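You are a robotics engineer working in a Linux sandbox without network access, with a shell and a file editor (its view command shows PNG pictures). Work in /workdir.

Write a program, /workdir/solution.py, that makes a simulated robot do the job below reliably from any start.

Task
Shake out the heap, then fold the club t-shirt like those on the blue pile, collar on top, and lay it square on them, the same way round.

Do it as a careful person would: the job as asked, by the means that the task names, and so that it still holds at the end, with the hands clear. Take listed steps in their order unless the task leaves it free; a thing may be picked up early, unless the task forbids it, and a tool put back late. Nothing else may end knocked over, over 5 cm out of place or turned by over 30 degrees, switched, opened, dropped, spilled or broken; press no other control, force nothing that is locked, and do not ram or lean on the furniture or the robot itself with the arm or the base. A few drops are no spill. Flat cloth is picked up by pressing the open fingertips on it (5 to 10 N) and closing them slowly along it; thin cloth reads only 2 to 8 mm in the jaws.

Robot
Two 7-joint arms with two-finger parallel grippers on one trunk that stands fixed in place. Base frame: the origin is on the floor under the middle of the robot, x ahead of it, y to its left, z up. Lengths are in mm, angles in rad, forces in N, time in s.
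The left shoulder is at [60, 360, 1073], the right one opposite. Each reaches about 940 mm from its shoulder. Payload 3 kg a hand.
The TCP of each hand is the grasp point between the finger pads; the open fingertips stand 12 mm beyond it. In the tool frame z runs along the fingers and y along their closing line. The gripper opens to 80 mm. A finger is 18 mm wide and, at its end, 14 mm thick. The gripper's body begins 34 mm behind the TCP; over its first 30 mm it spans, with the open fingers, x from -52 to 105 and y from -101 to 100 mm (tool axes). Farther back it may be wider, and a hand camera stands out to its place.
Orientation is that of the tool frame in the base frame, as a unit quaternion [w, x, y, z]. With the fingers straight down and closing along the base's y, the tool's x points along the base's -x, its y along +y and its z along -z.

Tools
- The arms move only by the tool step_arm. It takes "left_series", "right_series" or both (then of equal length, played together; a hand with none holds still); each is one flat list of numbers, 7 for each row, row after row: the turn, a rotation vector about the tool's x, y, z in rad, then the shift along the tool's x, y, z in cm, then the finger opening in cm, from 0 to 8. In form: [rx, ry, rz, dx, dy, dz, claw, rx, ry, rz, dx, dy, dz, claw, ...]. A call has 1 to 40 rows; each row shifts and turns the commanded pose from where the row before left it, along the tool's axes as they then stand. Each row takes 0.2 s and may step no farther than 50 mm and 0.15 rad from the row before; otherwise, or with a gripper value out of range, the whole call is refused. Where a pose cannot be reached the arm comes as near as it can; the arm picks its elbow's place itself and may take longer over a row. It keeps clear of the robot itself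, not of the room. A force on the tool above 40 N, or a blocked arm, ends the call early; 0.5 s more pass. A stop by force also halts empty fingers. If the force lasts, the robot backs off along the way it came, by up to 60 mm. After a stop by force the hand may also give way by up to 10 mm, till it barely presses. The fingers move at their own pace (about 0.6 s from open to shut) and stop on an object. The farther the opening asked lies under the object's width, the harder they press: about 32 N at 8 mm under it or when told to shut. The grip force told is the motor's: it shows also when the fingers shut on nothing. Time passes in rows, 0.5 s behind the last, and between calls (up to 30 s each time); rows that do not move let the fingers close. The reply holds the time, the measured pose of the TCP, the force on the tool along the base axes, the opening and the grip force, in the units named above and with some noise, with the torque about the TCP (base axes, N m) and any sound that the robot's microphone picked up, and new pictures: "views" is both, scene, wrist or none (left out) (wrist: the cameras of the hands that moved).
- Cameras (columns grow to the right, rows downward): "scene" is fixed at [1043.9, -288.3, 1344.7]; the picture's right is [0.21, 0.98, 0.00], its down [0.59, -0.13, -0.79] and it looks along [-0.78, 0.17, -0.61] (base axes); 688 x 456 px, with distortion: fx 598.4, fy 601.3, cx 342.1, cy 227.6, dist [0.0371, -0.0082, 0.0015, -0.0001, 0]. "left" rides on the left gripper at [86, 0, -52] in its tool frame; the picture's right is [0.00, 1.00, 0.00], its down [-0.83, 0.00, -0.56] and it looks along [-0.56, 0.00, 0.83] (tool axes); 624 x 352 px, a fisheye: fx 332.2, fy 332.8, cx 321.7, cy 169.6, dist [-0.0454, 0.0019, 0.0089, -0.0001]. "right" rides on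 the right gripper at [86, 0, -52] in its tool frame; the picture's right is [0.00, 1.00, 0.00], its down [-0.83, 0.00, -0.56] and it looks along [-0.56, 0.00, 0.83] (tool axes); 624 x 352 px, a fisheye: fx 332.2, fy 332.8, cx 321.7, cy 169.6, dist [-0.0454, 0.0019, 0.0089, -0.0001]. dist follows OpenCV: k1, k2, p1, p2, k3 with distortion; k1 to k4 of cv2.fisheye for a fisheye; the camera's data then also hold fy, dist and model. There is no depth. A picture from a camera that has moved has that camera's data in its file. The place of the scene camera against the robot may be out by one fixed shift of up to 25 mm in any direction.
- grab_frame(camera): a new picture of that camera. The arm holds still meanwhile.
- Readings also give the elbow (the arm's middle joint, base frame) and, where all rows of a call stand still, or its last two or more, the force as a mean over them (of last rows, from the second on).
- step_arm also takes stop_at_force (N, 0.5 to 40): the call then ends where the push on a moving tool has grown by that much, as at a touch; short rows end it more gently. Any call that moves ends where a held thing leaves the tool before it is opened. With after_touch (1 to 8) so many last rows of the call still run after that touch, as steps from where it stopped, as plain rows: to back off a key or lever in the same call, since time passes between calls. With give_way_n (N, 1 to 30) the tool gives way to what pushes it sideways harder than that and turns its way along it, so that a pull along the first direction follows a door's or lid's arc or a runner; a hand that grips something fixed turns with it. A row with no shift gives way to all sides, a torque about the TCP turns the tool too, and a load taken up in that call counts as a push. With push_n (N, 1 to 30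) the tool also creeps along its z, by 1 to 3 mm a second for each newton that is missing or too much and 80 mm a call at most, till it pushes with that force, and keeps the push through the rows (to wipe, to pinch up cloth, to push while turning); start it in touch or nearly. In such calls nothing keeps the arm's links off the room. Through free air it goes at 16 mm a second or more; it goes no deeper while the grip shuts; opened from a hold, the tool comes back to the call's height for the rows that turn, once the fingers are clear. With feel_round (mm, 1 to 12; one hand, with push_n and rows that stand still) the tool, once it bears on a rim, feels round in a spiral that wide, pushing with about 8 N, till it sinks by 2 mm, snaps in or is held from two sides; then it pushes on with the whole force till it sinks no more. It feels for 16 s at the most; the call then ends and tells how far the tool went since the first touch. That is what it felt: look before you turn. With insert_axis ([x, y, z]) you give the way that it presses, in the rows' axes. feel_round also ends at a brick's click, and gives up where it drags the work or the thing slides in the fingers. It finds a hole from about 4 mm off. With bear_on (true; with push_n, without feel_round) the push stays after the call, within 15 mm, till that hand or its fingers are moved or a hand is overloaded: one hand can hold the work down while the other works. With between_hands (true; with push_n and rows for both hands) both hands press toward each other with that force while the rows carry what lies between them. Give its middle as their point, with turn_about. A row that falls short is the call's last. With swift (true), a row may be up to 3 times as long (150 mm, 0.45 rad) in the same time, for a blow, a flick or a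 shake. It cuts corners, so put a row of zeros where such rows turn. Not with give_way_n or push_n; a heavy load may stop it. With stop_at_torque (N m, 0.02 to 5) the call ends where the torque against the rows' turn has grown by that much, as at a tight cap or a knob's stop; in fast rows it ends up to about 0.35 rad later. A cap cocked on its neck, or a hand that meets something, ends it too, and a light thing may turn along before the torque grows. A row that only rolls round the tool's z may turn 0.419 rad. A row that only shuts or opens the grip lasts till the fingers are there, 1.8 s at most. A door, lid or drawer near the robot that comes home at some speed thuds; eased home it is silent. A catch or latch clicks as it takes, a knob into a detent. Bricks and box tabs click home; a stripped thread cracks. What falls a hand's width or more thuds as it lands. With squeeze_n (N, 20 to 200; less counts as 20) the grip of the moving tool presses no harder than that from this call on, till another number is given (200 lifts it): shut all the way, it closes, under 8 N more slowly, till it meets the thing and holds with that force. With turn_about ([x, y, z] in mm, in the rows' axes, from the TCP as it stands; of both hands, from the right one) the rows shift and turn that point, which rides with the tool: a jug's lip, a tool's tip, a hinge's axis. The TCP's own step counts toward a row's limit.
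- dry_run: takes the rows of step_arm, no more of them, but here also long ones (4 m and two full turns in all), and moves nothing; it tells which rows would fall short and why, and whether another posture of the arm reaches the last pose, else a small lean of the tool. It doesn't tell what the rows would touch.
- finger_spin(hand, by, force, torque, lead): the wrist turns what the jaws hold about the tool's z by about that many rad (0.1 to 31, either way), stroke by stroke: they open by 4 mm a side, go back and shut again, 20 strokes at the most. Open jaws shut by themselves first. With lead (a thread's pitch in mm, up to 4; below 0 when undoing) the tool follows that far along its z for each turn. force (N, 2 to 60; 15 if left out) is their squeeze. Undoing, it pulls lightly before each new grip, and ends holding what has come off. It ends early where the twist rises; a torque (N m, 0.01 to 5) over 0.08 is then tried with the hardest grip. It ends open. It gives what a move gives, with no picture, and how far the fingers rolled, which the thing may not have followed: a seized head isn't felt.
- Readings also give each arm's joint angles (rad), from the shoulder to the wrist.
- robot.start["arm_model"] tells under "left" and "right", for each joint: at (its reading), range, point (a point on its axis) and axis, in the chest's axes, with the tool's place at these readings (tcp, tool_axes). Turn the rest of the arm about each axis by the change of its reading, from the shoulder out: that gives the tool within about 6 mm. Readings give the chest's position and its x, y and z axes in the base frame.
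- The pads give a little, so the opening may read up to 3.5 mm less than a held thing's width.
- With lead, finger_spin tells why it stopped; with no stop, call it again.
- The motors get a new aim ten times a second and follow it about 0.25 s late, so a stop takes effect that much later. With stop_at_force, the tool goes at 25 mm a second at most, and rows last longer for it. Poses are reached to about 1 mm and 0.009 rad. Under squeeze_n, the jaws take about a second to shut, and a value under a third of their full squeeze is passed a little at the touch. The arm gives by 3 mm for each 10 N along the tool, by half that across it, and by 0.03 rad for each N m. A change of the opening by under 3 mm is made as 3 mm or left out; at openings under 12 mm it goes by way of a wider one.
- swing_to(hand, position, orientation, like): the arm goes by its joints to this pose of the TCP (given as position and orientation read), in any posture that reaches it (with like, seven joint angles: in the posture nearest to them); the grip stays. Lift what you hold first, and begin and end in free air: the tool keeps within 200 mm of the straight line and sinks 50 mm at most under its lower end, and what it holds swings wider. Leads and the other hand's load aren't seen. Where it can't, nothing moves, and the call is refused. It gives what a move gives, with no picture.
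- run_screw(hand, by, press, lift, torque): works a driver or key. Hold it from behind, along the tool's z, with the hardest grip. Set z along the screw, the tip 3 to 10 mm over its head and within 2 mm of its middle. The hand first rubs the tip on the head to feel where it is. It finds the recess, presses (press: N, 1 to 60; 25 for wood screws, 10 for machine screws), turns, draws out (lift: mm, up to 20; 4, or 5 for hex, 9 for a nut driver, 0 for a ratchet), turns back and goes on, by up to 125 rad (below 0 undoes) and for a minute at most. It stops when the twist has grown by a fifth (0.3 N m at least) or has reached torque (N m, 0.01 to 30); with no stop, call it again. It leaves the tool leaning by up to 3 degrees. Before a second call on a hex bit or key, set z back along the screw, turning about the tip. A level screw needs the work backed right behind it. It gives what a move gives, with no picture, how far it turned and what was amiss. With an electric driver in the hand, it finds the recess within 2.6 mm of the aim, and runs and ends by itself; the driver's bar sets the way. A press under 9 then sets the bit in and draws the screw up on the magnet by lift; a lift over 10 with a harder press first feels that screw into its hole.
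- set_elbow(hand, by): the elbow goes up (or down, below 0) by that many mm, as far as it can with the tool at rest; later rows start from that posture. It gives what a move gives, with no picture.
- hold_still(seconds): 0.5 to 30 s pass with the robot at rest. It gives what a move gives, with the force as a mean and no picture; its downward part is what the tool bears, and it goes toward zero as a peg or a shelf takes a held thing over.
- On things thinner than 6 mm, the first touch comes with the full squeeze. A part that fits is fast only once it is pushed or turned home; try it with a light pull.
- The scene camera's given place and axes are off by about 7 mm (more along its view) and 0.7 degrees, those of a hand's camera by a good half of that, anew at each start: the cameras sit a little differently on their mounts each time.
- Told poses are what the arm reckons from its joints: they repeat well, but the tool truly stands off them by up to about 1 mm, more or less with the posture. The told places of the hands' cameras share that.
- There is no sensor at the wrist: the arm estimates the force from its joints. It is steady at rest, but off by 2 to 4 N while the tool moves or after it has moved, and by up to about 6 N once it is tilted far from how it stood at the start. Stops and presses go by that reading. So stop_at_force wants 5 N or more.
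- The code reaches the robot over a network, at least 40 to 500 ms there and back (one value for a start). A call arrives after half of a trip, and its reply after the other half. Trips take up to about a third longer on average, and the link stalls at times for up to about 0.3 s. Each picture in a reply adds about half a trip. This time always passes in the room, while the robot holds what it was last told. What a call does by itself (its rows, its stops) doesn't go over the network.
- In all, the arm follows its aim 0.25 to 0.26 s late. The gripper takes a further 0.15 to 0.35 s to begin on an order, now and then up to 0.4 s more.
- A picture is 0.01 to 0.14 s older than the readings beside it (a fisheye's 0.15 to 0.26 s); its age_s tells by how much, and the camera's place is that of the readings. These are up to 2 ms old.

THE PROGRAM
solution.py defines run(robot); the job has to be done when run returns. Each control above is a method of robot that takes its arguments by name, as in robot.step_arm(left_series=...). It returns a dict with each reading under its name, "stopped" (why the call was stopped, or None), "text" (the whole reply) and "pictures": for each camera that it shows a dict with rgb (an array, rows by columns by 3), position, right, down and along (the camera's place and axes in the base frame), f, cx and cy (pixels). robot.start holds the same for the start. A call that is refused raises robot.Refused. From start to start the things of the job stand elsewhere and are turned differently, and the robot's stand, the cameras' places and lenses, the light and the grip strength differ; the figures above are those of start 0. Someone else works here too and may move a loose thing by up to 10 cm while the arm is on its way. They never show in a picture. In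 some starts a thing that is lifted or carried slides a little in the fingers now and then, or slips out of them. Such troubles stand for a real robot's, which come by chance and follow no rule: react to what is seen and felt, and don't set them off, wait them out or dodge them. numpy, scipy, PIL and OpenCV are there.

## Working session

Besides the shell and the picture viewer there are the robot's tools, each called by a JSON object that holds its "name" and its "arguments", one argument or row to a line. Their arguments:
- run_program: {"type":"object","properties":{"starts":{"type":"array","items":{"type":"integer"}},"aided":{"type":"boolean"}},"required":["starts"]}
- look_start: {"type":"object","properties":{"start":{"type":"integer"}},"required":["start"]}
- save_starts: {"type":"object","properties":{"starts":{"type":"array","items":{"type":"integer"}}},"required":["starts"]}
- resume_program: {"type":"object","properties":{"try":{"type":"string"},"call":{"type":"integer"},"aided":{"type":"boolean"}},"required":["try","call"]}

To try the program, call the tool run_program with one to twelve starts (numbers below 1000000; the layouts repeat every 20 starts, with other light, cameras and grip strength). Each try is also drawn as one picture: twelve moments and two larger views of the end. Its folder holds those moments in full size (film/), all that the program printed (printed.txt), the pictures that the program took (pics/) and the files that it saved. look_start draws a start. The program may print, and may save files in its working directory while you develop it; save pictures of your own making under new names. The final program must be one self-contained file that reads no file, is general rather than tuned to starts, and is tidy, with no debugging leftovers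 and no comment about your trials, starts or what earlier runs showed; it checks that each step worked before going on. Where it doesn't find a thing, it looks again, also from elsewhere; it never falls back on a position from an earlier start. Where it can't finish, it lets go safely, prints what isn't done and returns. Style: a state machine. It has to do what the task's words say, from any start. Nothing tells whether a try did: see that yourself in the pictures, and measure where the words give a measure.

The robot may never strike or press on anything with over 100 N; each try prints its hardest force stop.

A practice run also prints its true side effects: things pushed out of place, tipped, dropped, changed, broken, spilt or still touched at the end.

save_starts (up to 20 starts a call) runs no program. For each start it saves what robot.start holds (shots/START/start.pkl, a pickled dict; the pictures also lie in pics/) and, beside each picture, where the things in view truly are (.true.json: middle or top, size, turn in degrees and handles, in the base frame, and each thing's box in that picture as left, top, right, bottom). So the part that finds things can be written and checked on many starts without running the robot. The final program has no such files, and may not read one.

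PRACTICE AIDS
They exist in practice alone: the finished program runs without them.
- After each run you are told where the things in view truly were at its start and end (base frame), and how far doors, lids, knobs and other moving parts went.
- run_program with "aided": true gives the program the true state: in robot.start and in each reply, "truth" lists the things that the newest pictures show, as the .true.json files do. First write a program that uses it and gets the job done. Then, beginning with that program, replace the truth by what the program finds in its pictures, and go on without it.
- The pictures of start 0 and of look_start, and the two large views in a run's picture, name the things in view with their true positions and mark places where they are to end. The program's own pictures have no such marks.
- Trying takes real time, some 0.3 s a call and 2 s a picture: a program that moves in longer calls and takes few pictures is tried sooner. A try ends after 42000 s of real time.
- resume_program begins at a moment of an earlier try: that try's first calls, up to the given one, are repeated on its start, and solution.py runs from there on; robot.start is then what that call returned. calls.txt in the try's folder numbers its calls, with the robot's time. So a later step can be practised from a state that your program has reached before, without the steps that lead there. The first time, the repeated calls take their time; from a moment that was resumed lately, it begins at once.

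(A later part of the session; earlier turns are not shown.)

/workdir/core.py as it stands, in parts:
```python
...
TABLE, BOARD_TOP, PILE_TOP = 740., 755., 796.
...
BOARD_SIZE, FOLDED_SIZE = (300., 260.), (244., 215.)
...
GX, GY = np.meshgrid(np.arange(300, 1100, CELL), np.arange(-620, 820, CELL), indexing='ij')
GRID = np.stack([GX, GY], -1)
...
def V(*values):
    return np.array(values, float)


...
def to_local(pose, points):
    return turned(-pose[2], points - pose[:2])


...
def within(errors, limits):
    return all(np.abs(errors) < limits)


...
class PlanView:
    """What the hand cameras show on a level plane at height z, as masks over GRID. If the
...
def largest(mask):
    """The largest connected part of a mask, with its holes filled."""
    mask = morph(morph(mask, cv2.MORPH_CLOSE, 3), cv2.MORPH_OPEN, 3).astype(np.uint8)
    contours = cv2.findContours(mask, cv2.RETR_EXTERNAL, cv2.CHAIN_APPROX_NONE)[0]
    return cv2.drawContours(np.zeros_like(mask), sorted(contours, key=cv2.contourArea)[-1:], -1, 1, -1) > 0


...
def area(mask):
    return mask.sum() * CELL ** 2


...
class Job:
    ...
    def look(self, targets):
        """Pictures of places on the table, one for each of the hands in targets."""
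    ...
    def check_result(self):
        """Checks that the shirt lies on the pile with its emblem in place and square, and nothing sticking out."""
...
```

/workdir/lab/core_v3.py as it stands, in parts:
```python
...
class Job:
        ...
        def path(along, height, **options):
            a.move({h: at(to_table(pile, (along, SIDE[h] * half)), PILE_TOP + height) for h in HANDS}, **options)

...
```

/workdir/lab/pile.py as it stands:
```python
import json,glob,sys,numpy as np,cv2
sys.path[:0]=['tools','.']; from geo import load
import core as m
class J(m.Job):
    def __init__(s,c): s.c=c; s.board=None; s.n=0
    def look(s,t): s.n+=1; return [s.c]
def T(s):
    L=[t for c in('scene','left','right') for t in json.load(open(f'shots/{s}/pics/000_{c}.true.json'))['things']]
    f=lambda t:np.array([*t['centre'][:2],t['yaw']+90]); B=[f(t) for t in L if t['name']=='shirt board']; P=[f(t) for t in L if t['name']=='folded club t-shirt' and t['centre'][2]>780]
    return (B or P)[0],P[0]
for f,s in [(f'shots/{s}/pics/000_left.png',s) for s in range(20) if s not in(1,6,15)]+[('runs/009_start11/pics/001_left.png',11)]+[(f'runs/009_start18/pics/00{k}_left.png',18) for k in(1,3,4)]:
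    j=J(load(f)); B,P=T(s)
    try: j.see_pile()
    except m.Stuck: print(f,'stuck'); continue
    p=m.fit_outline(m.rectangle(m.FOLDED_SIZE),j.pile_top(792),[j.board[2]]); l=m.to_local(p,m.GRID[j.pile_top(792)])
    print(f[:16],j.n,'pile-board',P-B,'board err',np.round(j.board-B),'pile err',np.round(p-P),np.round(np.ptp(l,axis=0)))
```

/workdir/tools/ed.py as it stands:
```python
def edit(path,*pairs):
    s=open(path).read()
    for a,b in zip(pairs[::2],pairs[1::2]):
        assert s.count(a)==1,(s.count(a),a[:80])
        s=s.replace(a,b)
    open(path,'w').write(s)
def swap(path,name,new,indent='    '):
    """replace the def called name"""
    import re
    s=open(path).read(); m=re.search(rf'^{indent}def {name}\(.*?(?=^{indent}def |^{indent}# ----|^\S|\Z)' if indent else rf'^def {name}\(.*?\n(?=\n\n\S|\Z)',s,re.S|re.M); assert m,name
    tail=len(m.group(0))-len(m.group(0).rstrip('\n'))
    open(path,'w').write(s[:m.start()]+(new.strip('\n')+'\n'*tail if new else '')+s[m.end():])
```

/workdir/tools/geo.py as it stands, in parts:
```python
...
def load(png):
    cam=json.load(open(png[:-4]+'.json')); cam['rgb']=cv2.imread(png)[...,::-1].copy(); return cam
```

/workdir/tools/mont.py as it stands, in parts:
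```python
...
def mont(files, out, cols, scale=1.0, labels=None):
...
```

```bash
cd /workdir; sed -n 900,1250p core.py; cat tools/tail.py; cat tools/pile.py; cat tools/build.sh
```

```text
    def hang(self, x, y, span, depth):
        """Lifts the shirt across the robot's front, draws it out to span or until it is taut, and shakes it."""
        a = self.arms
        pinched = norm(a.span())
        self.swing_pair(V(x, y, TABLE + depth + 55), 90, max(pinched - 10, 215))
        self.carry(HANDS)
        a.tuck('right', 0.5)
        more = max(span, pinched + 10) - norm(a.span())
        a.move({h: a.pos(h) + (0, SIDE[h] * more / 2, 0) for h in HANDS}, step=3.5)
        if not self.carry(HANDS, stop_at_force=5):
            a.move({h: a.pos(h) - (0, SIDE[h] * 6, 0) for h in HANDS})
        self.shake(HANDS)

    def lay_away(self, depth, lagging=None):
        """Lowers the hanging shirt in front of the table and draws it up over the edge, away from
        the robot, which smooths it. The lagging hand stops a little short of the other."""
        a = self.arms
        y, lag = {h: a.pos(h)[1] for h in HANDS}, {h: 45 * (h == lagging) for h in HANDS}
        reach = {h: SHOULDER[h][0] + np.sqrt(LAY_REACH ** 2 - (y[h] - SHOULDER[h][1]) ** 2) for h in HANDS}
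        end = min(TABLE_NEAR + 20 + depth, *(reach[h] + lag[h] for h in HANDS))
        for height in (depth + 40, depth - 100):
            a.move({h: (350, y[h], TABLE + height) for h in HANDS})
        a.move({h: (end - lag[h] - 65, y[h], TABLE + 75) for h in HANDS}, step=42)
        self.put_down({h: V(end - lag[h], y[h], TABLE + 24) for h in HANDS}, V(1, 0))

    def lay_back(self, depth):
        """Trails the hanging shirt onto the table from far out, towards the robot."""
        a = self.arms
        for x, height in ((895, depth + 5), (535, 75)):
            a.move({h: (x, a.pos(h)[1], TABLE + height) for h in HANDS}, step=40)
        self.put_down({h: V(470, a.pos(h)[1], TABLE + 24) for h in HANDS}, V(-1, 0))

    def fold_over(self, ends, height):
        """Carries the held edge over in an arch and puts it down at {hand: place}."""
        a = self.arms
        ways = {h: ends[h] - a.pos(h)[:2] for h in HANDS}
        for left, rise in ((0.86, 0.15), (0.56, 0.39), (0.44, 0.39), (0.14, 0.15)):
            a.move({h: at(ends[h] - left * ways[h], TABLE + 22 + rise * norm(ways[h])) for h in HANDS}, step=32)
        self.put_down({h: at(ends[h], TABLE + height) for h in HANDS}, unit(sum(ways.values())), 0)

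    # ---- states

    def find_pile(self):
        self.see_pile()
        self.home = self.board.copy()
        return self.clear_table

    def clear_table(self):
        if self.slide_pile(off_pose(BOARD_ASIDE, (45, 28, 15)), self.home[1])[1] > 2:
            raise Stuck('the pile could not be slid aside')
        return self.spread if self.shirt else self.shake_out

    def shake_out(self):
        """The right hand takes the heap by its top, shakes it and trails it out."""
        a, points = self.arms, self.see_shirt().points
        middle = points[np.argmin(norm(points - points.mean(0)))]
        height = 13 if self.shirt.share > 0.3 else (92, 50, 13)[min(self.misses, 2)]
        a.gap['right'] = 50.
        a.move({'left': (400, 370, 1120), 'right': at(middle, TABLE + height + 75)})
        a.shift(['right'], (0, 0, -75), step=30)
        a.grip(['right'], 0.)
        a.shift(['right'], (0, 0, 40))
        a.play()
        if not a.holds('right'):
            self.misses += 1
            return self.shake_out
        a.shift(['right'], (0, 0, 100))
        a.to('right', (630, 60, TABLE + 500))
        self.carry(['right'])
        self.shake(['right'])
        a.to('right', (610, 160, TABLE + 400), step=35)
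        a.to('right', (610, -230, TABLE + 75), step=42)
        a.to('right', (610, -310, TABLE + 35), step=35)
        self.let_go(['right'])
        self.holder, self.tip = 'left', self.see_shirt().sharpest_corner(range(60, 121, 15))
        return self.take_tip

    def begin_again(self):
        """Chooses a corner to hang the shirt from."""
        self.tip = self.shirt.sharpest_corner(range(110, 251, 20))
        self.holder = min(HANDS, key=lambda h: stretch(h, self.tip[0]))
        return self.take_tip

    def take_tip(self):
        """One hand takes the shirt by a corner."""
        hand, (place, inward) = self.holder, self.tip
        if stretch(hand, place) > PINCH_REACH:
            return self.shake_out
        self.rest(OTHER[hand])
        self.pinch_along({hand: place}, inward)
        self.arms.shift([hand], (0, 0, 100))
        return self.trail_out

    def trail_out(self):
        """The hand hangs the shirt from that corner, shakes it and trails it out to its own side."""
        a, hand = self.arms, self.holder

        def go(x, aside, height, **options):
            a.to(hand, (x, aside * SIDE[hand] + LAY_Y, TABLE + height), **options)

        go(630, 0, 630, yaw=-60 if hand == 'left' else 10)
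        self.carry([hand])
        a.tuck(hand, 0.35)
        self.shake([hand])
        go(520, -160, 560, step=40)
        go(745, 215, 150, yaw=-75 if hand == 'left' else -15, step=42)
        go(800, 310, 90, step=35)
        self.carry([hand])
        return self.stretch_ends

    def stretch_ends(self):
        """The free hand takes the corner that hung lowest. If the two are the shirt's far ends,
        it is stretched between them and laid down; else it is hung from the new corner."""
        a, holder, free = self.arms, self.holder, OTHER[self.holder]
        shirt = self.see_shirt({free: (630, 70 * SIDE[free] + LAY_Y)})
        end = shirt.inside(shirt.outermost(V(-0.45, SIDE[free])))
        self.hangs += 1
        long = norm(end[0] - a.pos(holder)[:2]) > 475 - 30 * self.hangs
        if not long or a.thickness(holder) > ONE_CORNER + self.hangs - 1 or stretch(free, end[0]) > PINCH_REACH:
            a.shift([holder], (0, -SIDE[holder] * 25, -55))
            self.let_go([holder])
            self.holder, self.tip = free, end
            return self.take_tip
        self.pinch_along({free: end[0]}, end[1])
        self.hang(480, LAY_Y, 550, 335)
        self.lay_away(335)
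        self.hangs, self.taken = 0, []
        return self.spread

    def spread(self):
        """Shakes and lays out the shirt by its best pair of corners, until it lies open and face up.
        The first time it is drawn over the table's edge, if it can be."""
        shirt = self.see_shirt()
        self.shirt_pose = pose = shirt.locate()
        if shirt.lies_open(pose):
            return self.fold_first_side

        def cost(hold):
            return hold.cost + 10 * self.taken[-4:].count(hold.part) + 40 * (not self.taken and not hold.away)

        hold = min(shirt.holds(pose), key=cost, default=None)
        if not hold or hold.cost > 190 or shirt.share < (0.58 if len(self.taken) > 6 else 0.38):
            return self.begin_again
        self.taken.append(hold.part)
        self.pinch_pair(hold.places)
        if hold.away:
            self.hang(480, -55, hold.span, hold.depth)
            self.lay_away(hold.depth, hold.hem_hand if hold.part == 'sleeve' else None)
        else:
            self.hang(680, LAY_Y, hold.span, hold.depth)
            self.lay_back(hold.depth)
        return self.spread

    def fold_first_side(self):
        """Lifts the shirt on the line of a side fold, so that the side falls onto its back, and
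        lays it face down."""
        a = self.arms
        self.pinch_pair(self.shirt.first_fold(self.shirt_pose))
        self.swing_pair(V(740, STRIP_Y, TABLE + 420), 90, norm(a.span()) + 4)
        self.lay_back(350)
        return self.fold_other_side

    def fold_other_side(self):
        """Checks the first fold, then folds the far side over by its hem corner and its sleeve, making
        up for half of the first fold's error. Both are put down short by what pinch and bend take."""
        shirt = self.see_shirt()
        self.shirt_pose = pose = shirt.centred(shirt.locate())
        edge, crooked = shirt.side_line(pose, 1)
        parts = (np.linspace((25, -HEM[1]), (235, -HEM[1]), 8), np.linspace((0, 25 - HEM[1]), (0, 70), 8),
                 COLLAR, np.array([SEAM, (395, 215)]) * (1, -1))
        errors = [crooked, *(edge - (HEM_FOLD, FOLD)), *(shirt.misfit(pose, part) for part in parts)]
        sleeve = np.linspace(shirt.part(pose, 'sleeve', -1)[0], to_table(pose, (388, -195)), 12)
        places = {'right': shirt.part(pose, 'hem', -1)[0],
                  'left': next((p for p in sleeve if stretch('left', p) < 810), sleeve[-1])}
        if not within(errors, (14, 22, 27, 20, 28, 22, 26)) or shirt.face_up or not can_take(places):
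            return self.spread
        ends = {}
        for h, short in (('right', 50), ('left', 70)):
            u, v = to_local(pose, places[h])
            fold = np.interp(u, (0, CREST), (edge - 3 * V(HEM_FOLD, FOLD)) / 2)
            ends[h] = to_table(pose, (u, 2 * fold - v - short))
        self.pinch_along(places, towards(pose[2]))
        self.fold_over(ends, 32)
        return self.turn_over

    def turn_over(self):
        """Checks the folded strip, lifts it by its shoulders and lays it face up, away from the robot."""
        a, shirt = self.arms, self.see_shirt(z=TABLE + 7)
        pose = fit_outline(STRIP.polygon, shirt.mask, self.shirt_pose[2] + V(-8, 0, 8))
        if not within(shirt.off_strip(pose, np.inf), (24, 34)):
            return self.spread
        across = {h: shirt.side(pose, -SIDE[h], 415) + SIDE[h] * 21 for h in HANDS}
        along = min(shirt.end(pose, 1, v) for v in across.values()) - 15
        self.pinch_along({h: to_table(pose, (along, across[h])) for h in HANDS}, towards(pose[2] - 90), 180 - pose[2])
        span = norm(a.span()) + 2
        a.shift(HANDS, at(-60 * towards(pose[2]), 120), step=35)
        for middle, course in ((to_table(pose, (320, 0)), heading(a.span())), ((520, -85), 90)):
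            self.swing_pair(at(middle, TABLE + 500), course, span, step=38)
            self.carry(HANDS)
            a.tuck('right', 0.35)
        self.lay_away(450)
        return self.bring_pile

    def bring_pile(self):
        """Checks the turned strip, then slides the board to where both hands reach over the pile."""
        shirt = self.see_shirt(z=TABLE + 8)
        if not shirt.face_up:
            return self.spread
        pose = fit_outline(STRIP.polygon, shirt.mask, range(-24, 25, 8))
        ahead, aside = to_local(pose, shirt.emblem) - EMBLEM
        self.shirt_pose = pose = V(*to_table(pose, (ahead, 0)), pose[2])
        if not within((*shirt.off_strip(pose, 390), aside), (24, 24, 20)):
            return self.spread
        self.see_pile()
        least_y = shirt.points[:, 1].max() + 100
        self.slide_pile(off_placing(least_y), least_y + FOLDED_SIZE[1] / 2)
        return self.take_strip

    def take_strip(self):
        """Pinches both edges of the strip at its middle, anew if a folded-in side is not caught."""
        a, pose, opening = self.arms, self.shirt_pose, 62.
        places = {h: to_table(pose, (WAIST, self.shirt.side(pose, SIDE[h], WAIST) - SIDE[h] * 19)) for h in HANDS}
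        for again in range(3):
            if again:
                a.shift(HANDS, (0, 0, -19))
                a.grip(HANDS, opening)
                a.shift(HANDS, (0, 0, 50))
            self.pinch(places, {h: pose[2] - SIDE[h] * 90 for h in HANDS}, opening=opening)
            if min(map(a.thickness, HANDS)) > ALL_LAYERS:
                break
        return self.lay_on_pile

    def lay_on_pile(self):
        """Lifts the strip, so that it hangs in two halves, and trails it onto the pile from the far
        edge to the near one, which brings the collar on top. Over the pile the right hand leans, and
        the cloth hangs a little to the left."""
        a, pose = self.arms, self.shirt_pose
        pile, span = V(*to_table(self.board, (0, -9)), self.board[2]), norm(a.span()) + 3

        def over(u, height):
            return {h: at(to_table(pile, (u, SIDE[h] * span / 2)), PILE_TOP + height) for h in HANDS}

        a.shift(HANDS, at(130 * towards(pose[2]), 200), step=30)
        self.swing_pair(at(to_table(pose, (WAIST + 150, 0)), PILE_TOP + 290), heading(a.span()), span, step=35)
        self.carry(HANDS)
        self.swing_pair(at(to_table(pile, (130, 0)), PILE_TOP + 290), pile[2] + 90, span, step=35)
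        self.placed = True
        self.carry(HANDS)
        for u, height in ((130, 238), (-33, 75)):
            a.move(over(u, height), step=25)
        self.put_down(over(-81, 28), -towards(pile[2]))
        return self.check_result

    def check_result(self):
        """Checks that the shirt lies on the pile with its emblem in place and square, and nothing sticking out."""
        cameras = self.look({'left': self.board[:2], 'right': (600, -190)})[:1]
        around = (GX < 900) & (GY > -400) & (GY < self.board[1] + 250)
        blue = GRID[morph(PlanView(cameras, PILE_TOP + 12).blue & around, cv2.MORPH_OPEN, 5)]
        emblem = PlanView(cameras, PILE_TOP + 28).emblem(self.board)
        if not len(blue) or emblem is None:
            return self.take_back
        sticks_out = np.abs(to_local(self.board, blue)).max(0) - V(*FOLDED_SIZE) / 2
        if not within((*np.maximum(sticks_out, 0), *(emblem - (-32, 0, 0))), (21, 21, 22, 22, 12)):
            return self.take_back
        return self.return_pile

    def take_back(self):
        """The right hand moves the shirt from the pile to the table, to be folded anew."""
        a = self.arms
        self.rest('left')
        for spot in ((-55, -35), (10, -70), (-85, 30)):
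            place = to_table(self.board, spot)
            try:
                self.pinch({'right': place}, {'right': heading(radial('right', place))}, PILE_TOP + 5)
            except Lost:
                self.let_go(['right'])
                continue
            a.to('right', at(place - 50, PILE_TOP + 460))
            a.to('right', (620, -40, TABLE + 500))
            a.to('right', (610, -310, TABLE + 50), step=40)
            self.carry(['right'])
            self.let_go(['right'])
            break
        self.placed, self.shirt = False, None
        self.see_pile()
        return self.clear_table

    def return_pile(self):
        if not within(self.slide_pile(off_pose(self.home, (22, 22, 12)), self.home[1] - 60), (1.6, 1.6, 2)):
            print('Not done: the pile is not back in its place')
        return None

    def free_hands(self):
        """Takes an empty hand out of the way of one that holds cloth. Returns the hands that hold."""
        a = self.arms
        held = [h for h in HANDS if a.holds(h)]
        if len(held) == 1:
            self.let_go([OTHER[held[0]]])
            self.rest(OTHER[held[0]])
            a.play()
        return held

    def lay_down(self, held):
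        """Lays down what the hands still hold, well on the table, and lets go."""
        a = self.arms
        if held:
            x, y, z = middle = np.mean([a.pos(h) for h in held], 0)
            offsets = {h: a.pos(h) - middle for h in held}
            path = [(max(x, 490), y, z)]
            if self.placed:
                path, z, self.placed = [(x - 40, y - 20, PILE_TOP + 460)], PILE_TOP + 460, False
            if z > TABLE + 120:
                path += [(630, LAY_Y, z), (530, LAY_Y, TABLE + 60)]
            for goal in path:
                a.move({h: goal + offsets[h] for h in held}, step=35)
            a.play()
        self.let_go(HANDS)
        a.play()

    def recover(self):
        """Goes on with a shirt that hangs from one of two hands, or else begins again from how it lies."""
        a = self.arms
        both_shut, held = not any(a.gap.values()), self.free_hands()
        if both_shut and len(held) == 1 and a.pos(held[0])[2] > TABLE + 120 and self.board[1] > BOARD_ASIDE[1] - 56:
            self.holder = held[0]
            return self.trail_out
        self.lay_down(held)
        return self.check_result if self.placed else self.clear_table

    def give_up(self):
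        self.lay_down(self.free_hands())
        return self.return_pile if self.home is not None else None

    def run(self, state=None):
        state, stuck = state or self.find_pile, False
        while state:
            try:
                if self.arms.reply['t'] > TIME_LIMIT and not stuck and state != self.return_pile:
                    raise Stuck('the shirt could not be folded in time')
                state = state()
            except Lost as trouble:
                print('Trying again:', trouble)
                state = self.recover
            except Stuck as trouble:
                print('Not done:', trouble)
                state, stuck = None if stuck else self.give_up, True


def run(robot):
    Job(robot).run()


# ================================================================ practice only
import sys as _sys, time as _time
_T0 = _time.time(); _LIMIT = int(__import__('os').environ.get('LIM', 300))
_play = Arms.play
def _noisy_play(self, views=None, **options):
    want = {h: self.pose[h][0] for h in HANDS if self.rows[h]}; n = max(map(len, self.rows.values())); t = self.reply['t']
    real = type(self.robot).__name__ == 'Robot'
    f = _sys._getframe(1); f = f if f.f_code.co_name != 'carry' else f.f_back; name = f.f_code.co_name
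    ok = _play(self, views, **options); L = self.reply
    _noisy_play.calls += (n + 39) // 40
    if n: print(f" #{_noisy_play.calls} {name[:9]} n{n} {L['t']:.0f}+{L['t'] - t - n * .2:.1f}", *[f"{h[0]}{np.round(L[h + '_position']).astype(int).tolist()}e{norm(V(*L[h + '_position']) - want[h]):.0f} g{L[h + '_finger_gap']:.1f} q{L[h + '_joint angles'][2]:.1f},{L[h + '_joint angles'][4]:.1f},{L[h + '_joint angles'][5]:.1f}".replace(', ', ',') for h in want], (L['stopped'] or '')[8:70],
                *[l[:170] for l in L['text'].split('\n') if 'out of reach' in l or 'meet' in l])
    return ok
_noisy_play.calls = 0; _noisy_play.t0 = 0
Arms.play = _noisy_play
def _r(e): return str([np.round(x).astype(int).tolist() if isinstance(x, (float, np.floating, np.ndarray)) else {k[0]: np.round(v).astype(int).tolist() for k, v in x.items()} if isinstance(x, dict) else x for x in e]).replace(' ', '').replace("'", '')
def _trace(cls, name):
    f = getattr(cls, name)
    def g(self, *a, **k):
        if cls is Job: _noisy_play.job = self
        if name in ('fold_first_side',): _noisy_play.t0 = int(__import__('os').environ.get('LIM', 150))
        r = f(self, *a, **k); L = self.arms.reply if cls is Job else None
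        if name == 'locate': print('  fit', np.round(r), 'up' if self.face_up else 'down', 'share', round(self.share, 2))
        elif name == 'holds': r = sorted(r, key=lambda h: h.cost); print('  holds', *[_r(h[:4]) for h in r[:4]], r and _r([r[0].places]))
        elif name == 'see_pile': print('  board', np.round(self.board), [(t['centre'][:2], round(t['yaw'] + 90)) for t in L.get('truth') or [] if t['name'] == 'shirt board'])
        elif name == 'see_shirt':
            for t in L.get('truth') or []:
                if t['name'] == 'club t-shirt' and 'own_corners' in t: print('  own', str(np.array(t['own_corners'] + [t['neck']], int).tolist()).replace(' ', ''), t.get('lies_open'))
        else: print('==', name, '->', r and r.__name__, f"t{L['t']:.0f} r{_time.time() - _T0:.0f}")
        return r
    g.__name__ = name; setattr(cls, name, g)
_trace(Shirt, 'locate'); _trace(Shirt, 'holds')
_within = within
def within(errors, limits):
    r = _within(errors, limits); name = _sys._getframe(1).f_code.co_name; print('  check', name, r, np.round(errors).astype(int).tolist(), limits)
    return r
_swing = Arms.swing
def _noisy_swing(self, hand, p, R, joints):
    _swing(self, hand, p, R, joints); _noisy_play.calls += 1; print('  swing', hand, np.round(self.reply[hand + '_joint angles'], 2))
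Arms.swing = _noisy_swing
for _n in 'see_pile see_shirt clear_table shake_out begin_again take_tip trail_out recover stretch_ends spread fold_first_side fold_other_side turn_over bring_pile take_strip lay_on_pile check_result take_back return_pile'.split(): _trace(Job, _n)
# pile.py RUN N:x,y,heading ... : close top view of the pile at z=808 with the pile's outline
import sys; sys.path[:0]=['/workdir/tools','/workdir']
from geo import *; from mont import mont; import core as m
ims=[];names=[]
for a in sys.argv[1:]:
    run,n,p=a.split(':'); pose=np.array(eval(p),float); c=load(f'/workdir/runs/{run}/pics/{n}_left.png')
    s=.8; U,W=np.meshgrid(np.arange(190,-190,-s),np.arange(170,-170,-s),indexing='ij'); P=m.to_table(pose,np.dstack([U,W]))
    uv=project(c,np.dstack([P,np.full_like(U,805)])).astype(np.float32); im=cv2.remap(np.ascontiguousarray(c["rgb"][...,::-1]),uv[...,0],uv[...,1],cv2.INTER_CUBIC); im=np.uint8(255*(im/255)**.7)
    cv2.rectangle(im,(int((170-107.5)/s),int((190-122)/s)),(int((170+107.5)/s),int((190+122)/s)),(0,0,255),1); ims.append(im); names.append(a)
mont(ims,'/workdir/view/a.png',4,1,names)
#!/bin/bash
cd /workdir; cat core.py tools/tail.py $@ > dev.py
```

```bash
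cd /workdir; cat > lab/chk.py <<'E'
import sys; sys.path[:0]=['/workdir/tools','/workdir']
from geo import *; from mont import mont; import core as m, re, glob
ims=[];names=[]
for run,n in (('025_start42','108'),('024_start42','098'),('022_start42','087'),('023_start104','096'),('023_start101','106')):
    c=load(f'/workdir/runs/{run}/pics/{n}_left.png')
    v=m.PlanView([c],m.PILE_TOP+12)
    im=np.zeros(m.GX.shape+(3,),np.uint8); im[v.seen]=60; im[v.blue]=(255,120,0); im[m.largest(v.blue)]=(255,255,0)
    ims.append(np.ascontiguousarray(im[::-1,::-1])); names.append(run+n); ims.append(np.ascontiguousarray(c['rgb'][...,::-1])); names.append('')
mont(ims,'/workdir/view/a.png',2,.7,names)
E
python3 lab/chk.py; grep -n "board" runs/024_start42/printed.txt | tail -3;  grep -n "board" runs/022_start42/printed.txt | tail -3; grep -n "board" runs/023_start104/printed.txt | tail -5
```

```text
23:  board [599. 291.  -0.] []
83:  board [656. 407.   9.] []
88:  board [657. 393.   8.] []
93:  board [665. 299.  -5.] []
107:  board [643. 162. -13.] []
110:  board [668. 155. -13.] []
```

View /workdir/view/a.png

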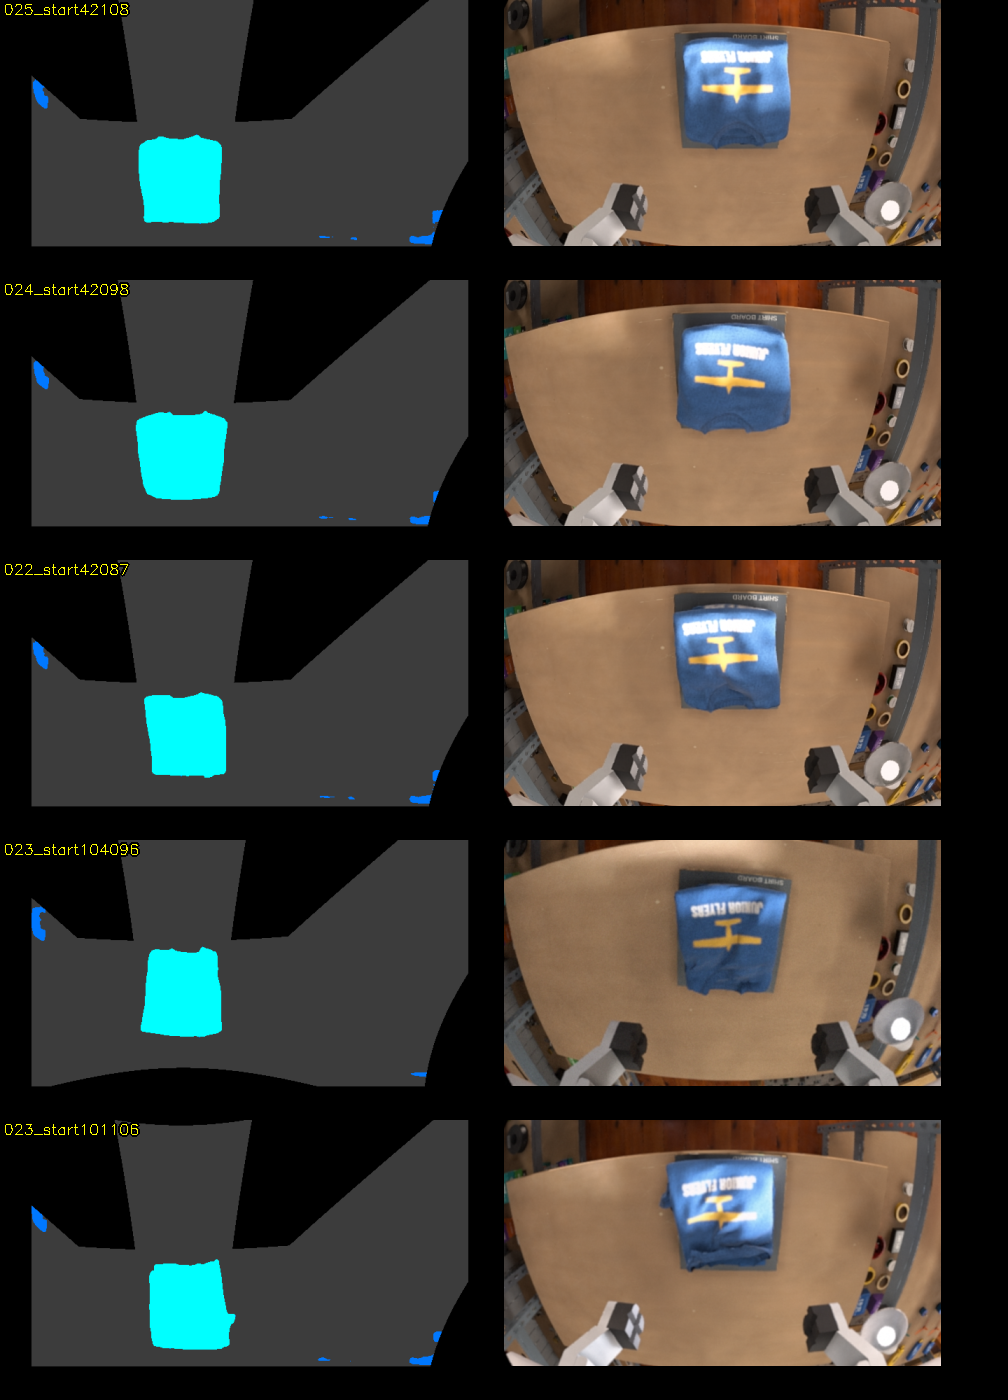

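```bash
cd /workdir; cat > /tmp/e.py <<'E'
import sys; sys.path.insert(0,'tools')
from ed import *
swap('core.py','check_result','''    def check_result(self):
        """Checks that the shirt lies on the pile with its emblem in place and square, and nothing sticking out."""
        cameras = self.look({'left': self.board[:2], 'right': (600, -190)})
        if area(largest(PlanView(cameras, TABLE + 5, self.board).blue)) > 20000:
            self.placed, self.shirt = False, None
            return self.clear_table
        pile = GRID[largest(PlanView(cameras[:1], PILE_TOP + 12).blue)]
        emblem = PlanView(cameras[:1], PILE_TOP + 28).emblem(self.board)
        if not len(pile) or emblem is None:
            return self.take_back
        sticks_out = np.abs(to_local(self.board, pile)).max(0) - V(*FOLDED_SIZE) / 2
        if not within((*np.maximum(sticks_out, 0), *(emblem - (-32, 0, 0))), (21, 21, 22, 22, 12)):
            return self.take_back
        return self.return_pile
''')
E
python3 /tmp/e.py; sed -n '/def check_result/,/def take_back/p' core.py
cat > lab/chk.py <<'E'
import sys; sys.path[:0]=['/workdir/tools','/workdir']
from geo import *; from mont import mont; import core as m, re, glob
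for run,n,b in (('025_start42','108',(599,289,0)),('024_start42','098',(599,291,0)),('022_start42','087',(599,291,0)),('023_start104','096',(665,299,-5))):
    cs=[load(f'/workdir/runs/{run}/pics/{n}_{h}.png') for h in ('left','right')]; b=m.V(*b)
    print(run, m.area(m.largest(m.PlanView(cs,m.TABLE+5,b).blue)), end=' ')
    pile=m.GRID[m.largest(m.PlanView(cs[:1],m.PILE_TOP+12).blue)]; L=m.to_local(b,pile)
    print(L.min(0).round(),L.max(0).round(), np.abs(L).max(0)-m.V(*m.FOLDED_SIZE)/2, m.PlanView(cs[:1],m.PILE_TOP+28).emblem(b))
E
python3 lab/chk.py
```

```text
    def check_result(self):
        """Checks that the shirt lies on the pile with its emblem in place and square, and nothing sticking out."""
        cameras = self.look({'left': self.board[:2], 'right': (600, -190)})
        if area(largest(PlanView(cameras, TABLE + 5, self.board).blue)) > 20000:
            self.placed, self.shirt = False, None
            return self.clear_table
        pile = GRID[largest(PlanView(cameras[:1], PILE_TOP + 12).blue)]
        emblem = PlanView(cameras[:1], PILE_TOP + 28).emblem(self.board)
        if not len(pile) or emblem is None:
            return self.take_back
        sticks_out = np.abs(to_local(self.board, pile)).max(0) - V(*FOLDED_SIZE) / 2
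        if not within((*np.maximum(sticks_out, 0), *(emblem - (-32, 0, 0))), (21, 21, 22, 22, 12)):
            return self.take_back
        return self.return_pile

    def take_back(self):
025_start42 1368.0 [-137. -103.] [113. 133.] [15.  25.5] [-30.36492891  18.32701422   0.40705795]
024_start42 1948.0 [-127. -121.] [125. 139.] [ 5.  31.5] [-3.68764045  5.04044944 -4.21244488]
022_start42 0.0 [-121. -117.] [121. 115.] [-1.   9.5] [-10.59349593 -22.50406504   3.19292568]
023_start104 0.0 [-128. -122.] [132. 108.] [10.00753845 14.56997684] [-13.49903088  -5.44097261  12.16397827]
```

```bash
cd /workdir; tools/build.sh; cp dev.py solution.py; python3 -c "import solution"; awk 'length>120' core.py | wc -l; cp core.py lab/core_v13.py
```

```text
0
```

{"name": "run_program", "arguments": {
  "starts": [121,115]
}}

```text
start 121: the program ran to its end; ended at 725 s after 163 calls; force stops 0; side effects: none; picture: runs/026_start121/film.png
truly, at the start (base frame, mm): club t-shirt middle [639.0, -200.0, 775.0], its own corners (two of the hem, then the upper outer ends) [[558.0, -195.0, 742.0], [634.0, -177.0, 741.0], [656.0, -298.0, 741.0], [578.0, -127.0, 743.0]], the middle of its top edge [730.0, -253.0, 741.0], 17% lying open; parts box middle [452.0, -683.0, 1012.0], turned -177.0 degrees; parts box middle [461.0, -677.0, 972.0], turned -177.0 degrees; folded club t-shirt middle [656.0, 132.0, 786.0], turned -63.0 degrees; folded club t-shirt middle [653.0, 135.0, 765.0], turned -65.0 degrees; parts box middle [685.0, -681.0, 1050.0], turned -178.0 degrees; parts box middle [689.0, -678.0, 1002.0], turned -179.0 degrees; parts box middle [697.0, -682.0, 1110.0], turned -178.0 degrees; shirt board middle [654.0, 132.0, 747.0], turned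 -64.0 degrees; parts box middle [682.0, -683.0, 967.0], turned -180.0 degrees
truly, at the end (base frame, mm): club t-shirt middle [715.0, -47.0, 758.0], its own corners (two of the hem, then the upper outer ends) [[565.0, -127.0, 753.0], [557.0, -219.0, 742.0], [670.0, -72.0, 741.0], [786.0, 45.0, 741.0]], the middle of its top edge [843.0, 38.0, 741.0], 30% lying open; folded club t-shirt middle [642.0, 126.0, 786.0], turned -67.0 degrees
g5.3 q-0.2,-0.6,0.9 
  swing right [ 0.57 -0.46  0.11  2.29 -0.46  0.84  0.9 ]
 #142 turn_over n12 636+0.9 l[519,-2,1239]e1 g4.8 q0.4,0.2,1.3 r[520,-168,1240]e1 g4.2 q-0.6,-0.0,1.4 
  swing right [ 0.23 -0.23  0.1   1.91  0.16  1.42 -1.26]
 #144 put_down n22 643+0.9 l[780,-1,765]e2 g4.5 q0.1,-0.1,0.3 r[777,-166,765]e4 g4.5 q0.0,0.1,0.2 
== turn_over -> bring_pile t643 r11365
 #145 look n21 648+1.2 l[539,30,1212]e1 g79.5 q0.0,0.1,1.7 r[540,-230,1212]e1 g80.1 q-0.2,0.0,1.6 
  swing left [0.32 0.19 0.28 1.44 0.05 1.67 0.61]
  swing right [ 0.11 -0.08  0.13  1.76  0.06  1.64  0.23]
== bring_pile -> spread t652 r11465
 #148 look n2 653+0.7 l[539,30,1213]e1 g79.5 q0.3,0.1,1.7 r[539,-230,1212]e0 g80.1 q0.1,0.1,1.6 
  fit [ 605. -165.  182.] down share 0.36
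  holds [254,sleeve,True,right] [254,sleeve,False,right] [263,shoulder,False,right] [304,sleeve,True,left] [{r:[651,-21],l:[442,-21]}]
== spread -> begin_again t653 r11471
== begin_again -> take_tip t653 r11471
 #149 pinch n25 660+2.7 l[401,450,1121]e1 g79.5 q-0.2,-0.1,1.3 r[442,-22,773]e2 g4.8 q0.1,-0.2,0.4 
== take_tip -> trail_out t660 r11562
 #150 trail_out n15 665+1.5 r[631,-109,1369]e2 g4.8 q0.2,-0.1,1.7 
 #151 shake n9 668+1.8 r[630,-110,1369]e1 g4.8 q0.2,-0.0,1.7 
 #152 trail_out n25 674+0.7 r[800,-423,832]e4 g4.8 q-0.0,0.0,0.9 
== trail_out -> stretch_ends t674 r11872
 #153 look n12 677+0.6 l[539,-40,1214]e1 g79.5 q0.4,0.0,1.7 
== stretch_ends -> take_tip t677 r11949
 #154 pinch n31 686+2.7 l[704,-119,775]e3 g6.7 q0.3,-0.3,0.7 r[399,-370,1120]e1 g39.8 q-0.0,-0.0,1.3 
== take_tip -> trail_out t686 r12097
 #155 trail_out n14 690+0.8 l[630,-110,1370]e1 g6.7 q0.4,-0.2,1.1 
 #156 shake n9 692+1.0 l[629,-110,1372]e2 g6.7 q0.5,-0.2,1.1 
 #157 trail_out n25 698+0.6 l[799,198,831]e2 g6.7 q0.3,-0.3,1.0 
== trail_out -> stretch_ends t698 r12349
 #158 look n7 700+0.7 r[539,-180,1212]e1 g79.8 q0.2,0.1,1.6 
== stretch_ends -> take_tip t700 r12421
Not done: the shirt could not be folded in time
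 #159 lay_down n8 704+2.5 l[799,174,955]e1 g39.8 q0.4,-0.3,1.2 r[539,-180,1303]e1 g39.8 q0.2,0.1,1.9 
 #160 push n31 711+0.8 l[558,462,832]e2 g39.8 q0.1,0.6,0.7 r[399,-370,1121]e2 g39.8 q-0.0,-0.0,1.3 
 #161 push n2 716+3.9 l[551,554,831]e1 g39.8 q0.0,0.5,0.8 
 #162 push n15 719+0.7 l[569,261,831]e1 g39.8 q0.2,0.9,0.3 
 #163 look n18 724+1.5 l[556,120,1213]e1 g79.8 q0.3,0.1,1.7 r[509,-189,1212]e1 g79.8 q0.2,0.1,1.6 
  board [637. 126.  22.] []
  check return_pile True [1, 0, 0] (1.6, 1.6, 2)
== return_pile -> None t724 r12605

start 115: the program ran to its end; ended at 730 s after 173 calls; force stops 0; side effects: none; picture: runs/026_start115/film.png
truly, at the start (base frame, mm): club t-shirt middle [621.0, -220.0, 775.0], its own corners (two of the hem, then the upper outer ends) [[702.0, -225.0, 742.0], [626.0, -243.0, 741.0], [604.0, -122.0, 741.0], [682.0, -293.0, 743.0]], the middle of its top edge [530.0, -167.0, 741.0], 17% lying open; parts box middle [462.0, -685.0, 1060.0], turned -174.0 degrees; parts box middle [452.0, -683.0, 1012.0], turned -177.0 degrees; parts box middle [461.0, -677.0, 972.0], turned -177.0 degrees; folded club t-shirt middle [637.0, 87.0, 786.0], turned -93.0 degrees; folded club t-shirt middle [635.0, 87.0, 765.0], turned -96.0 degrees; parts box middle [685.0, -681.0, 1050.0], turned -178.0 degrees; shirt board middle [635.0, 88.0, 747.0], turned -95.0 degrees; parts box middle [689.0, -678.0, 1002.0], turned -179.0 degrees; parts box middle [682.0, -683.0, 967.0], turned -180.0 degrees
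truly, at the end (base frame, mm): club t-shirt middle [663.0, -107.0, 753.0], its own corners (two of the hem, then the upper outer ends) [[581.0, -310.0, 747.0], [815.0, -182.0, 752.0], [840.0, 27.0, 741.0], [412.0, -89.0, 725.0]], the middle of its top edge [626.0, -50.0, 749.0], 50% lying open; folded club t-shirt middle [637.0, 82.0, 786.0], turned -85.0 degrees
3, -20, -29, 8, 22, 17, 8] (14, 22, 27, 20, 28, 22, 26)
== fold_other_side -> spread t650 r10634
 #154 look n2 651+1.0 l[540,30,1212]e0 g80.0 q0.5,0.0,1.7 r[540,-230,1212]e1 g80.0 q0.2,0.1,1.6 
  fit [ 513. -396.   90.] down share 0.63
  holds [24,shoulder,False,right] [80,sleeve,True,right] [80,sleeve,False,right] [104,shoulder,True,right] [{r:[663,-370],l:[648,21]}]
 #155 pinch n16 661+7.1 l[650,23,774]e3 g3.7 q0.4,-0.5,0.7 r[666,-369,774]e3 g3.2 q-0.0,0.0,0.5 
 #156 hang n9 664+0.6 l[680,82,1196]e2 g3.7 q0.6,-0.3,1.6 r[680,-300,1195]e0 g3.2 q-0.0,0.0,1.4 
 #157 hang n3 665+0.6 l[680,91,1196]e1 g3.7 q0.6,-0.3,1.6 r[680,-310,1195]e0 g3.2 q-0.0,0.0,1.4 
 #158 shake n9 668+1.2 l[680,90,1196]e1 g3.7 q0.6,-0.3,1.6 r[680,-310,1195]e1 g3.2 q-0.0,0.0,1.4 
 #159 put_down n24 673+0.7 l[472,92,764]e2 g3.7 q0.6,-0.3,0.8 r[473,-311,764]e3 g3.2 q0.0,0.1,0.7 
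== spread -> spread t673 r11193
 #160 look n17 678+1.1 l[539,30,1213]e1 g79.6 q0.7,-0.0,1.7 r[539,-230,1213]e0 g80.0 q0.0,0.1,1.6 
  swing left [0.3  0.2  0.3  1.44 0.05 1.68 0.6 ]
  swing right [-0.04 -0.08  0.27  1.76  0.06  1.64  0.23]
  fit [ 566. -317.   95.] up share 0.67
  check lies_open False [4, 5, 26, 19, 60, 5] (22, 28, 20, 22, 45, 40)
  holds [73,sleeve,True,right] [73,shoulder,False,right] [83,shoulder,True,right] [125,hem,True,left] [{r:[713,-281],l:[755,15]}]
 #163 pinch n18 690+6.1 l[755,16,776]e1 g3.0 q0.3,-0.4,0.9 r[713,-280,774]e2 g4.4 q0.0,-0.1,0.6 
 #164 hang n12 694+0.7 l[480,90,1274]e1 g3.0 q0.5,0.1,1.6 r[480,-200,1275]e0 g4.4 q0.2,0.1,1.6 
 #165 hang n13 697+0.6 l[480,132,1275]e2 g3.0 q0.4,0.1,1.6 r[480,-243,1276]e2 g4.4 q0.1,0.0,1.6 
 #166 shake n9 699+0.6 l[480,133,1276]e2 g3.2 q0.4,0.1,1.6 r[479,-243,1277]e2 g4.4 q0.1,0.1,1.6 
 #167 put_down n23 704+0.7 l[832,133,764]e1 g3.0 q0.2,-0.5,0.5 r[788,-241,765]e3 g4.4 q-0.1,-0.0,0.3 
== spread -> spread t704 r11770
Not done: the shirt could not be folded in time
 #168 lay_down n8 708+2.1 l[860,136,950]e2 g40.0 q0.3,-0.4,0.8 r[815,-242,951]e2 g40.5 q-0.1,-0.0,0.6 
 #169 push n38 716+0.7 l[595,446,830]e1 g40.0 q-0.0,0.6,0.7 r[401,-370,1120]e1 g40.5 q-0.1,-0.1,1.3 
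 #170 push n2 721+3.9 l[590,537,830]e2 g40.0 q-0.1,0.6,0.8 
 #171 push n16 725+0.6 l[605,235,829]e1 g40.0 q0.1,0.7,0.5 
 #172 look n16 729+1.1 l[522,74,1212]e1 g80.0 q0.2,0.1,1.6 r[510,-225,1213]e1 g80.0 q0.0,0.1,1.6 
  swing right [ 0.04 -0.17  0.2   1.86  0.08  1.63  0.24]
  board [620.  74.   3.] []
  check return_pile True [0, 0, 1] (1.6, 1.6, 2)
== return_pile -> None t730 r11948
```

```bash
cd /workdir; grep -v "^ #\|swing" runs/026_start121/printed.txt | cut -c1-170
```

```text
  board [653. 129.  26.] []
  board [580. 399.   4.] []
== clear_table -> shake_out t18 r58
== shake_out -> take_tip t45 r550
== take_tip -> trail_out t53 r620
== trail_out -> stretch_ends t65 r997
== stretch_ends -> take_tip t67 r1050
== take_tip -> trail_out t80 r1260
== trail_out -> stretch_ends t92 r1429
== stretch_ends -> spread t116 r1952
  fit [ 659. -276.   43.] down share 0.44
  holds [82,hem,True,left] [82,hem,True,right] [106,sleeve,True,right] [176,sleeve,False,right] [{l:[579,-148],r:[774,-361]}]
== spread -> spread t146 r2546
  fit [429.  -6. 356.] down share 0.47
  holds [181,shoulder,False,right] [191,shoulder,True,right] [212,sleeve,True,right] [282,sleeve,False,right] [{r:[459,140],l:[837,85]}]
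== spread -> spread t181 r3226
  fit [543. 139. 284.] up share 0.8
  check lies_open False [38, 38, 6, 9, 24, -166] (22, 28, 20, 22, 45, 40)
  holds [159,shoulder,False,left] [177,shoulder,False,left] [193,hem,True,left] [193,hem,True,right] [{l:[444,76],r:[502,-306]}]
== spread -> spread t207 r3635
  fit [576. 115. 274.] up share 0.87
  check lies_open False [17, 4, 17, 3, 10, -176] (22, 28, 20, 22, 45, 40)
  holds [116,sleeve,True,left] [117,hem,True,left] [117,hem,True,right] [117,hem,True,right] [{l:[739,93],r:[841,-226]}]
== spread -> spread t235 r4216
  fit [700. 170. 259.] up share 0.89
  check lies_open False [11, 23, 13, 8, 3, 169] (22, 28, 20, 22, 45, 40)
  holds [99,sleeve,True,left] [101,hem,True,left] [101,hem,True,right] [115,shoulder,False,left] [{l:[840,124],r:[866,-228]}]
== spread -> spread t264 r4684
  fit [703. 177. 261.] up share 0.84
  check lies_open False [6, 42, 15, 6, 9, 171] (22, 28, 20, 22, 45, 40)
  holds [153,shoulder,False,left] [159,shoulder,False,left] [174,hem,True,left] [174,hem,True,right] [{l:[543,142],r:[493,-213]}]
== spread -> spread t296 r5319
  fit [599. 108. 269.] up share 0.82
  check lies_open False [33, 4, 17, 33, 6, 179] (22, 28, 20, 22, 45, 40)
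  holds [91,hem,True,right] [91,hem,True,left] [91,hem,True,left] [91,hem,True,right] [{r:[751,74],l:[461,88]}]
== spread -> spread t326 r5798
  fit [851. -49. 180.] up share 0.84
  check lies_open False [3, 11, 0, 1, 12, 90] (22, 28, 20, 22, 45, 40)
  holds [46,shoulder,False,right] [54,hem,True,right] [54,hem,True,left] [113,sleeve,True,right] [{r:[832,-199],l:[443,-199]}]
== spread -> spread t363 r6530
  fit [ 604. -321.   89.] up share 0.87
  check lies_open True [5, 6, 8, 1, 9, -1] (22, 28, 20, 22, 45, 40)
== spread -> fold_first_side t369 r6582
== fold_first_side -> fold_other_side t387 r6866
  fit [ 546. -388.   87.] down share 0.73
  check fold_other_side True [3, 6, -8, 10, 4, 8, 3] (14, 22, 27, 20, 28, 22, 26)
== fold_other_side -> turn_over t405 r7134
  check turn_over True [4, 12] (24, 34)
== turn_over -> bring_pile t436 r7879
  check bring_pile False [24, 10, -1] (24, 24, 20)
== bring_pile -> spread t444 r8007
  fit [800. -23. 183.] up share 0.42
  check lies_open False [143, 106, 58, 150, 210, 93] (22, 28, 20, 22, 45, 40)
  holds [90,shoulder,False,right] [150,sleeve,True,right] [150,sleeve,False,right] [170,shoulder,True,right] [{r:[794,-174],l:[442,-190]}]
== spread -> begin_again t445 r8012
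== begin_again -> take_tip t445 r8012
== take_tip -> trail_out t457 r8138
== trail_out -> stretch_ends t469 r8323
== stretch_ends -> take_tip t472 r8383
== take_tip -> trail_out t481 r8538
== trail_out -> stretch_ends t494 r8749
== stretch_ends -> spread t520 r9192
  fit [ 930. -294.  125.] down share 0.48
  holds [28,sleeve,True,right] [63,shoulder,False,right] [73,shoulder,True,right] [98,sleeve,False,right] [{r:[789,-367],l:[535,-138]}]
== spread -> spread t548 r9572
  fit [ 668. -281.   96.] down share 0.88
  holds [28,shoulder,False,right] [94,sleeve,True,right] [94,sleeve,False,right] [108,shoulder,False,right] [{r:[805,-242],l:[769,147]}]
== spread -> spread t573 r10070
  fit [ 588. -321.   89.] up share 0.82
  check lies_open True [2, 7, 10, 12, 10, -1] (22, 28, 20, 22, 45, 40)
== spread -> fold_first_side t579 r10146
== fold_first_side -> fold_other_side t596 r10466
  fit [ 547. -393.   89.] down share 0.72
  check fold_other_side True [5, 6, -10, 6, 8, 4, 1] (14, 22, 27, 20, 28, 22, 26)
== fold_other_side -> turn_over t611 r10704
  check turn_over True [6, 9] (24, 34)
== turn_over -> bring_pile t643 r11365
== bring_pile -> spread t652 r11465
  fit [ 605. -165.  182.] down share 0.36
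  holds [254,sleeve,True,right] [254,sleeve,False,right] [263,shoulder,False,right] [304,sleeve,True,left] [{r:[651,-21],l:[442,-21]}]
== spread -> begin_again t653 r11471
== begin_again -> take_tip t653 r11471
== take_tip -> trail_out t660 r11562
== trail_out -> stretch_ends t674 r11872
== stretch_ends -> take_tip t677 r11949
== take_tip -> trail_out t686 r12097
== trail_out -> stretch_ends t698 r12349
== stretch_ends -> take_tip t700 r12421
Not done: the shirt could not be folded in time
  board [637. 126.  22.] []
  check return_pile True [1, 0, 0] (1.6, 1.6, 2)
== return_pile -> None t724 r12605
```

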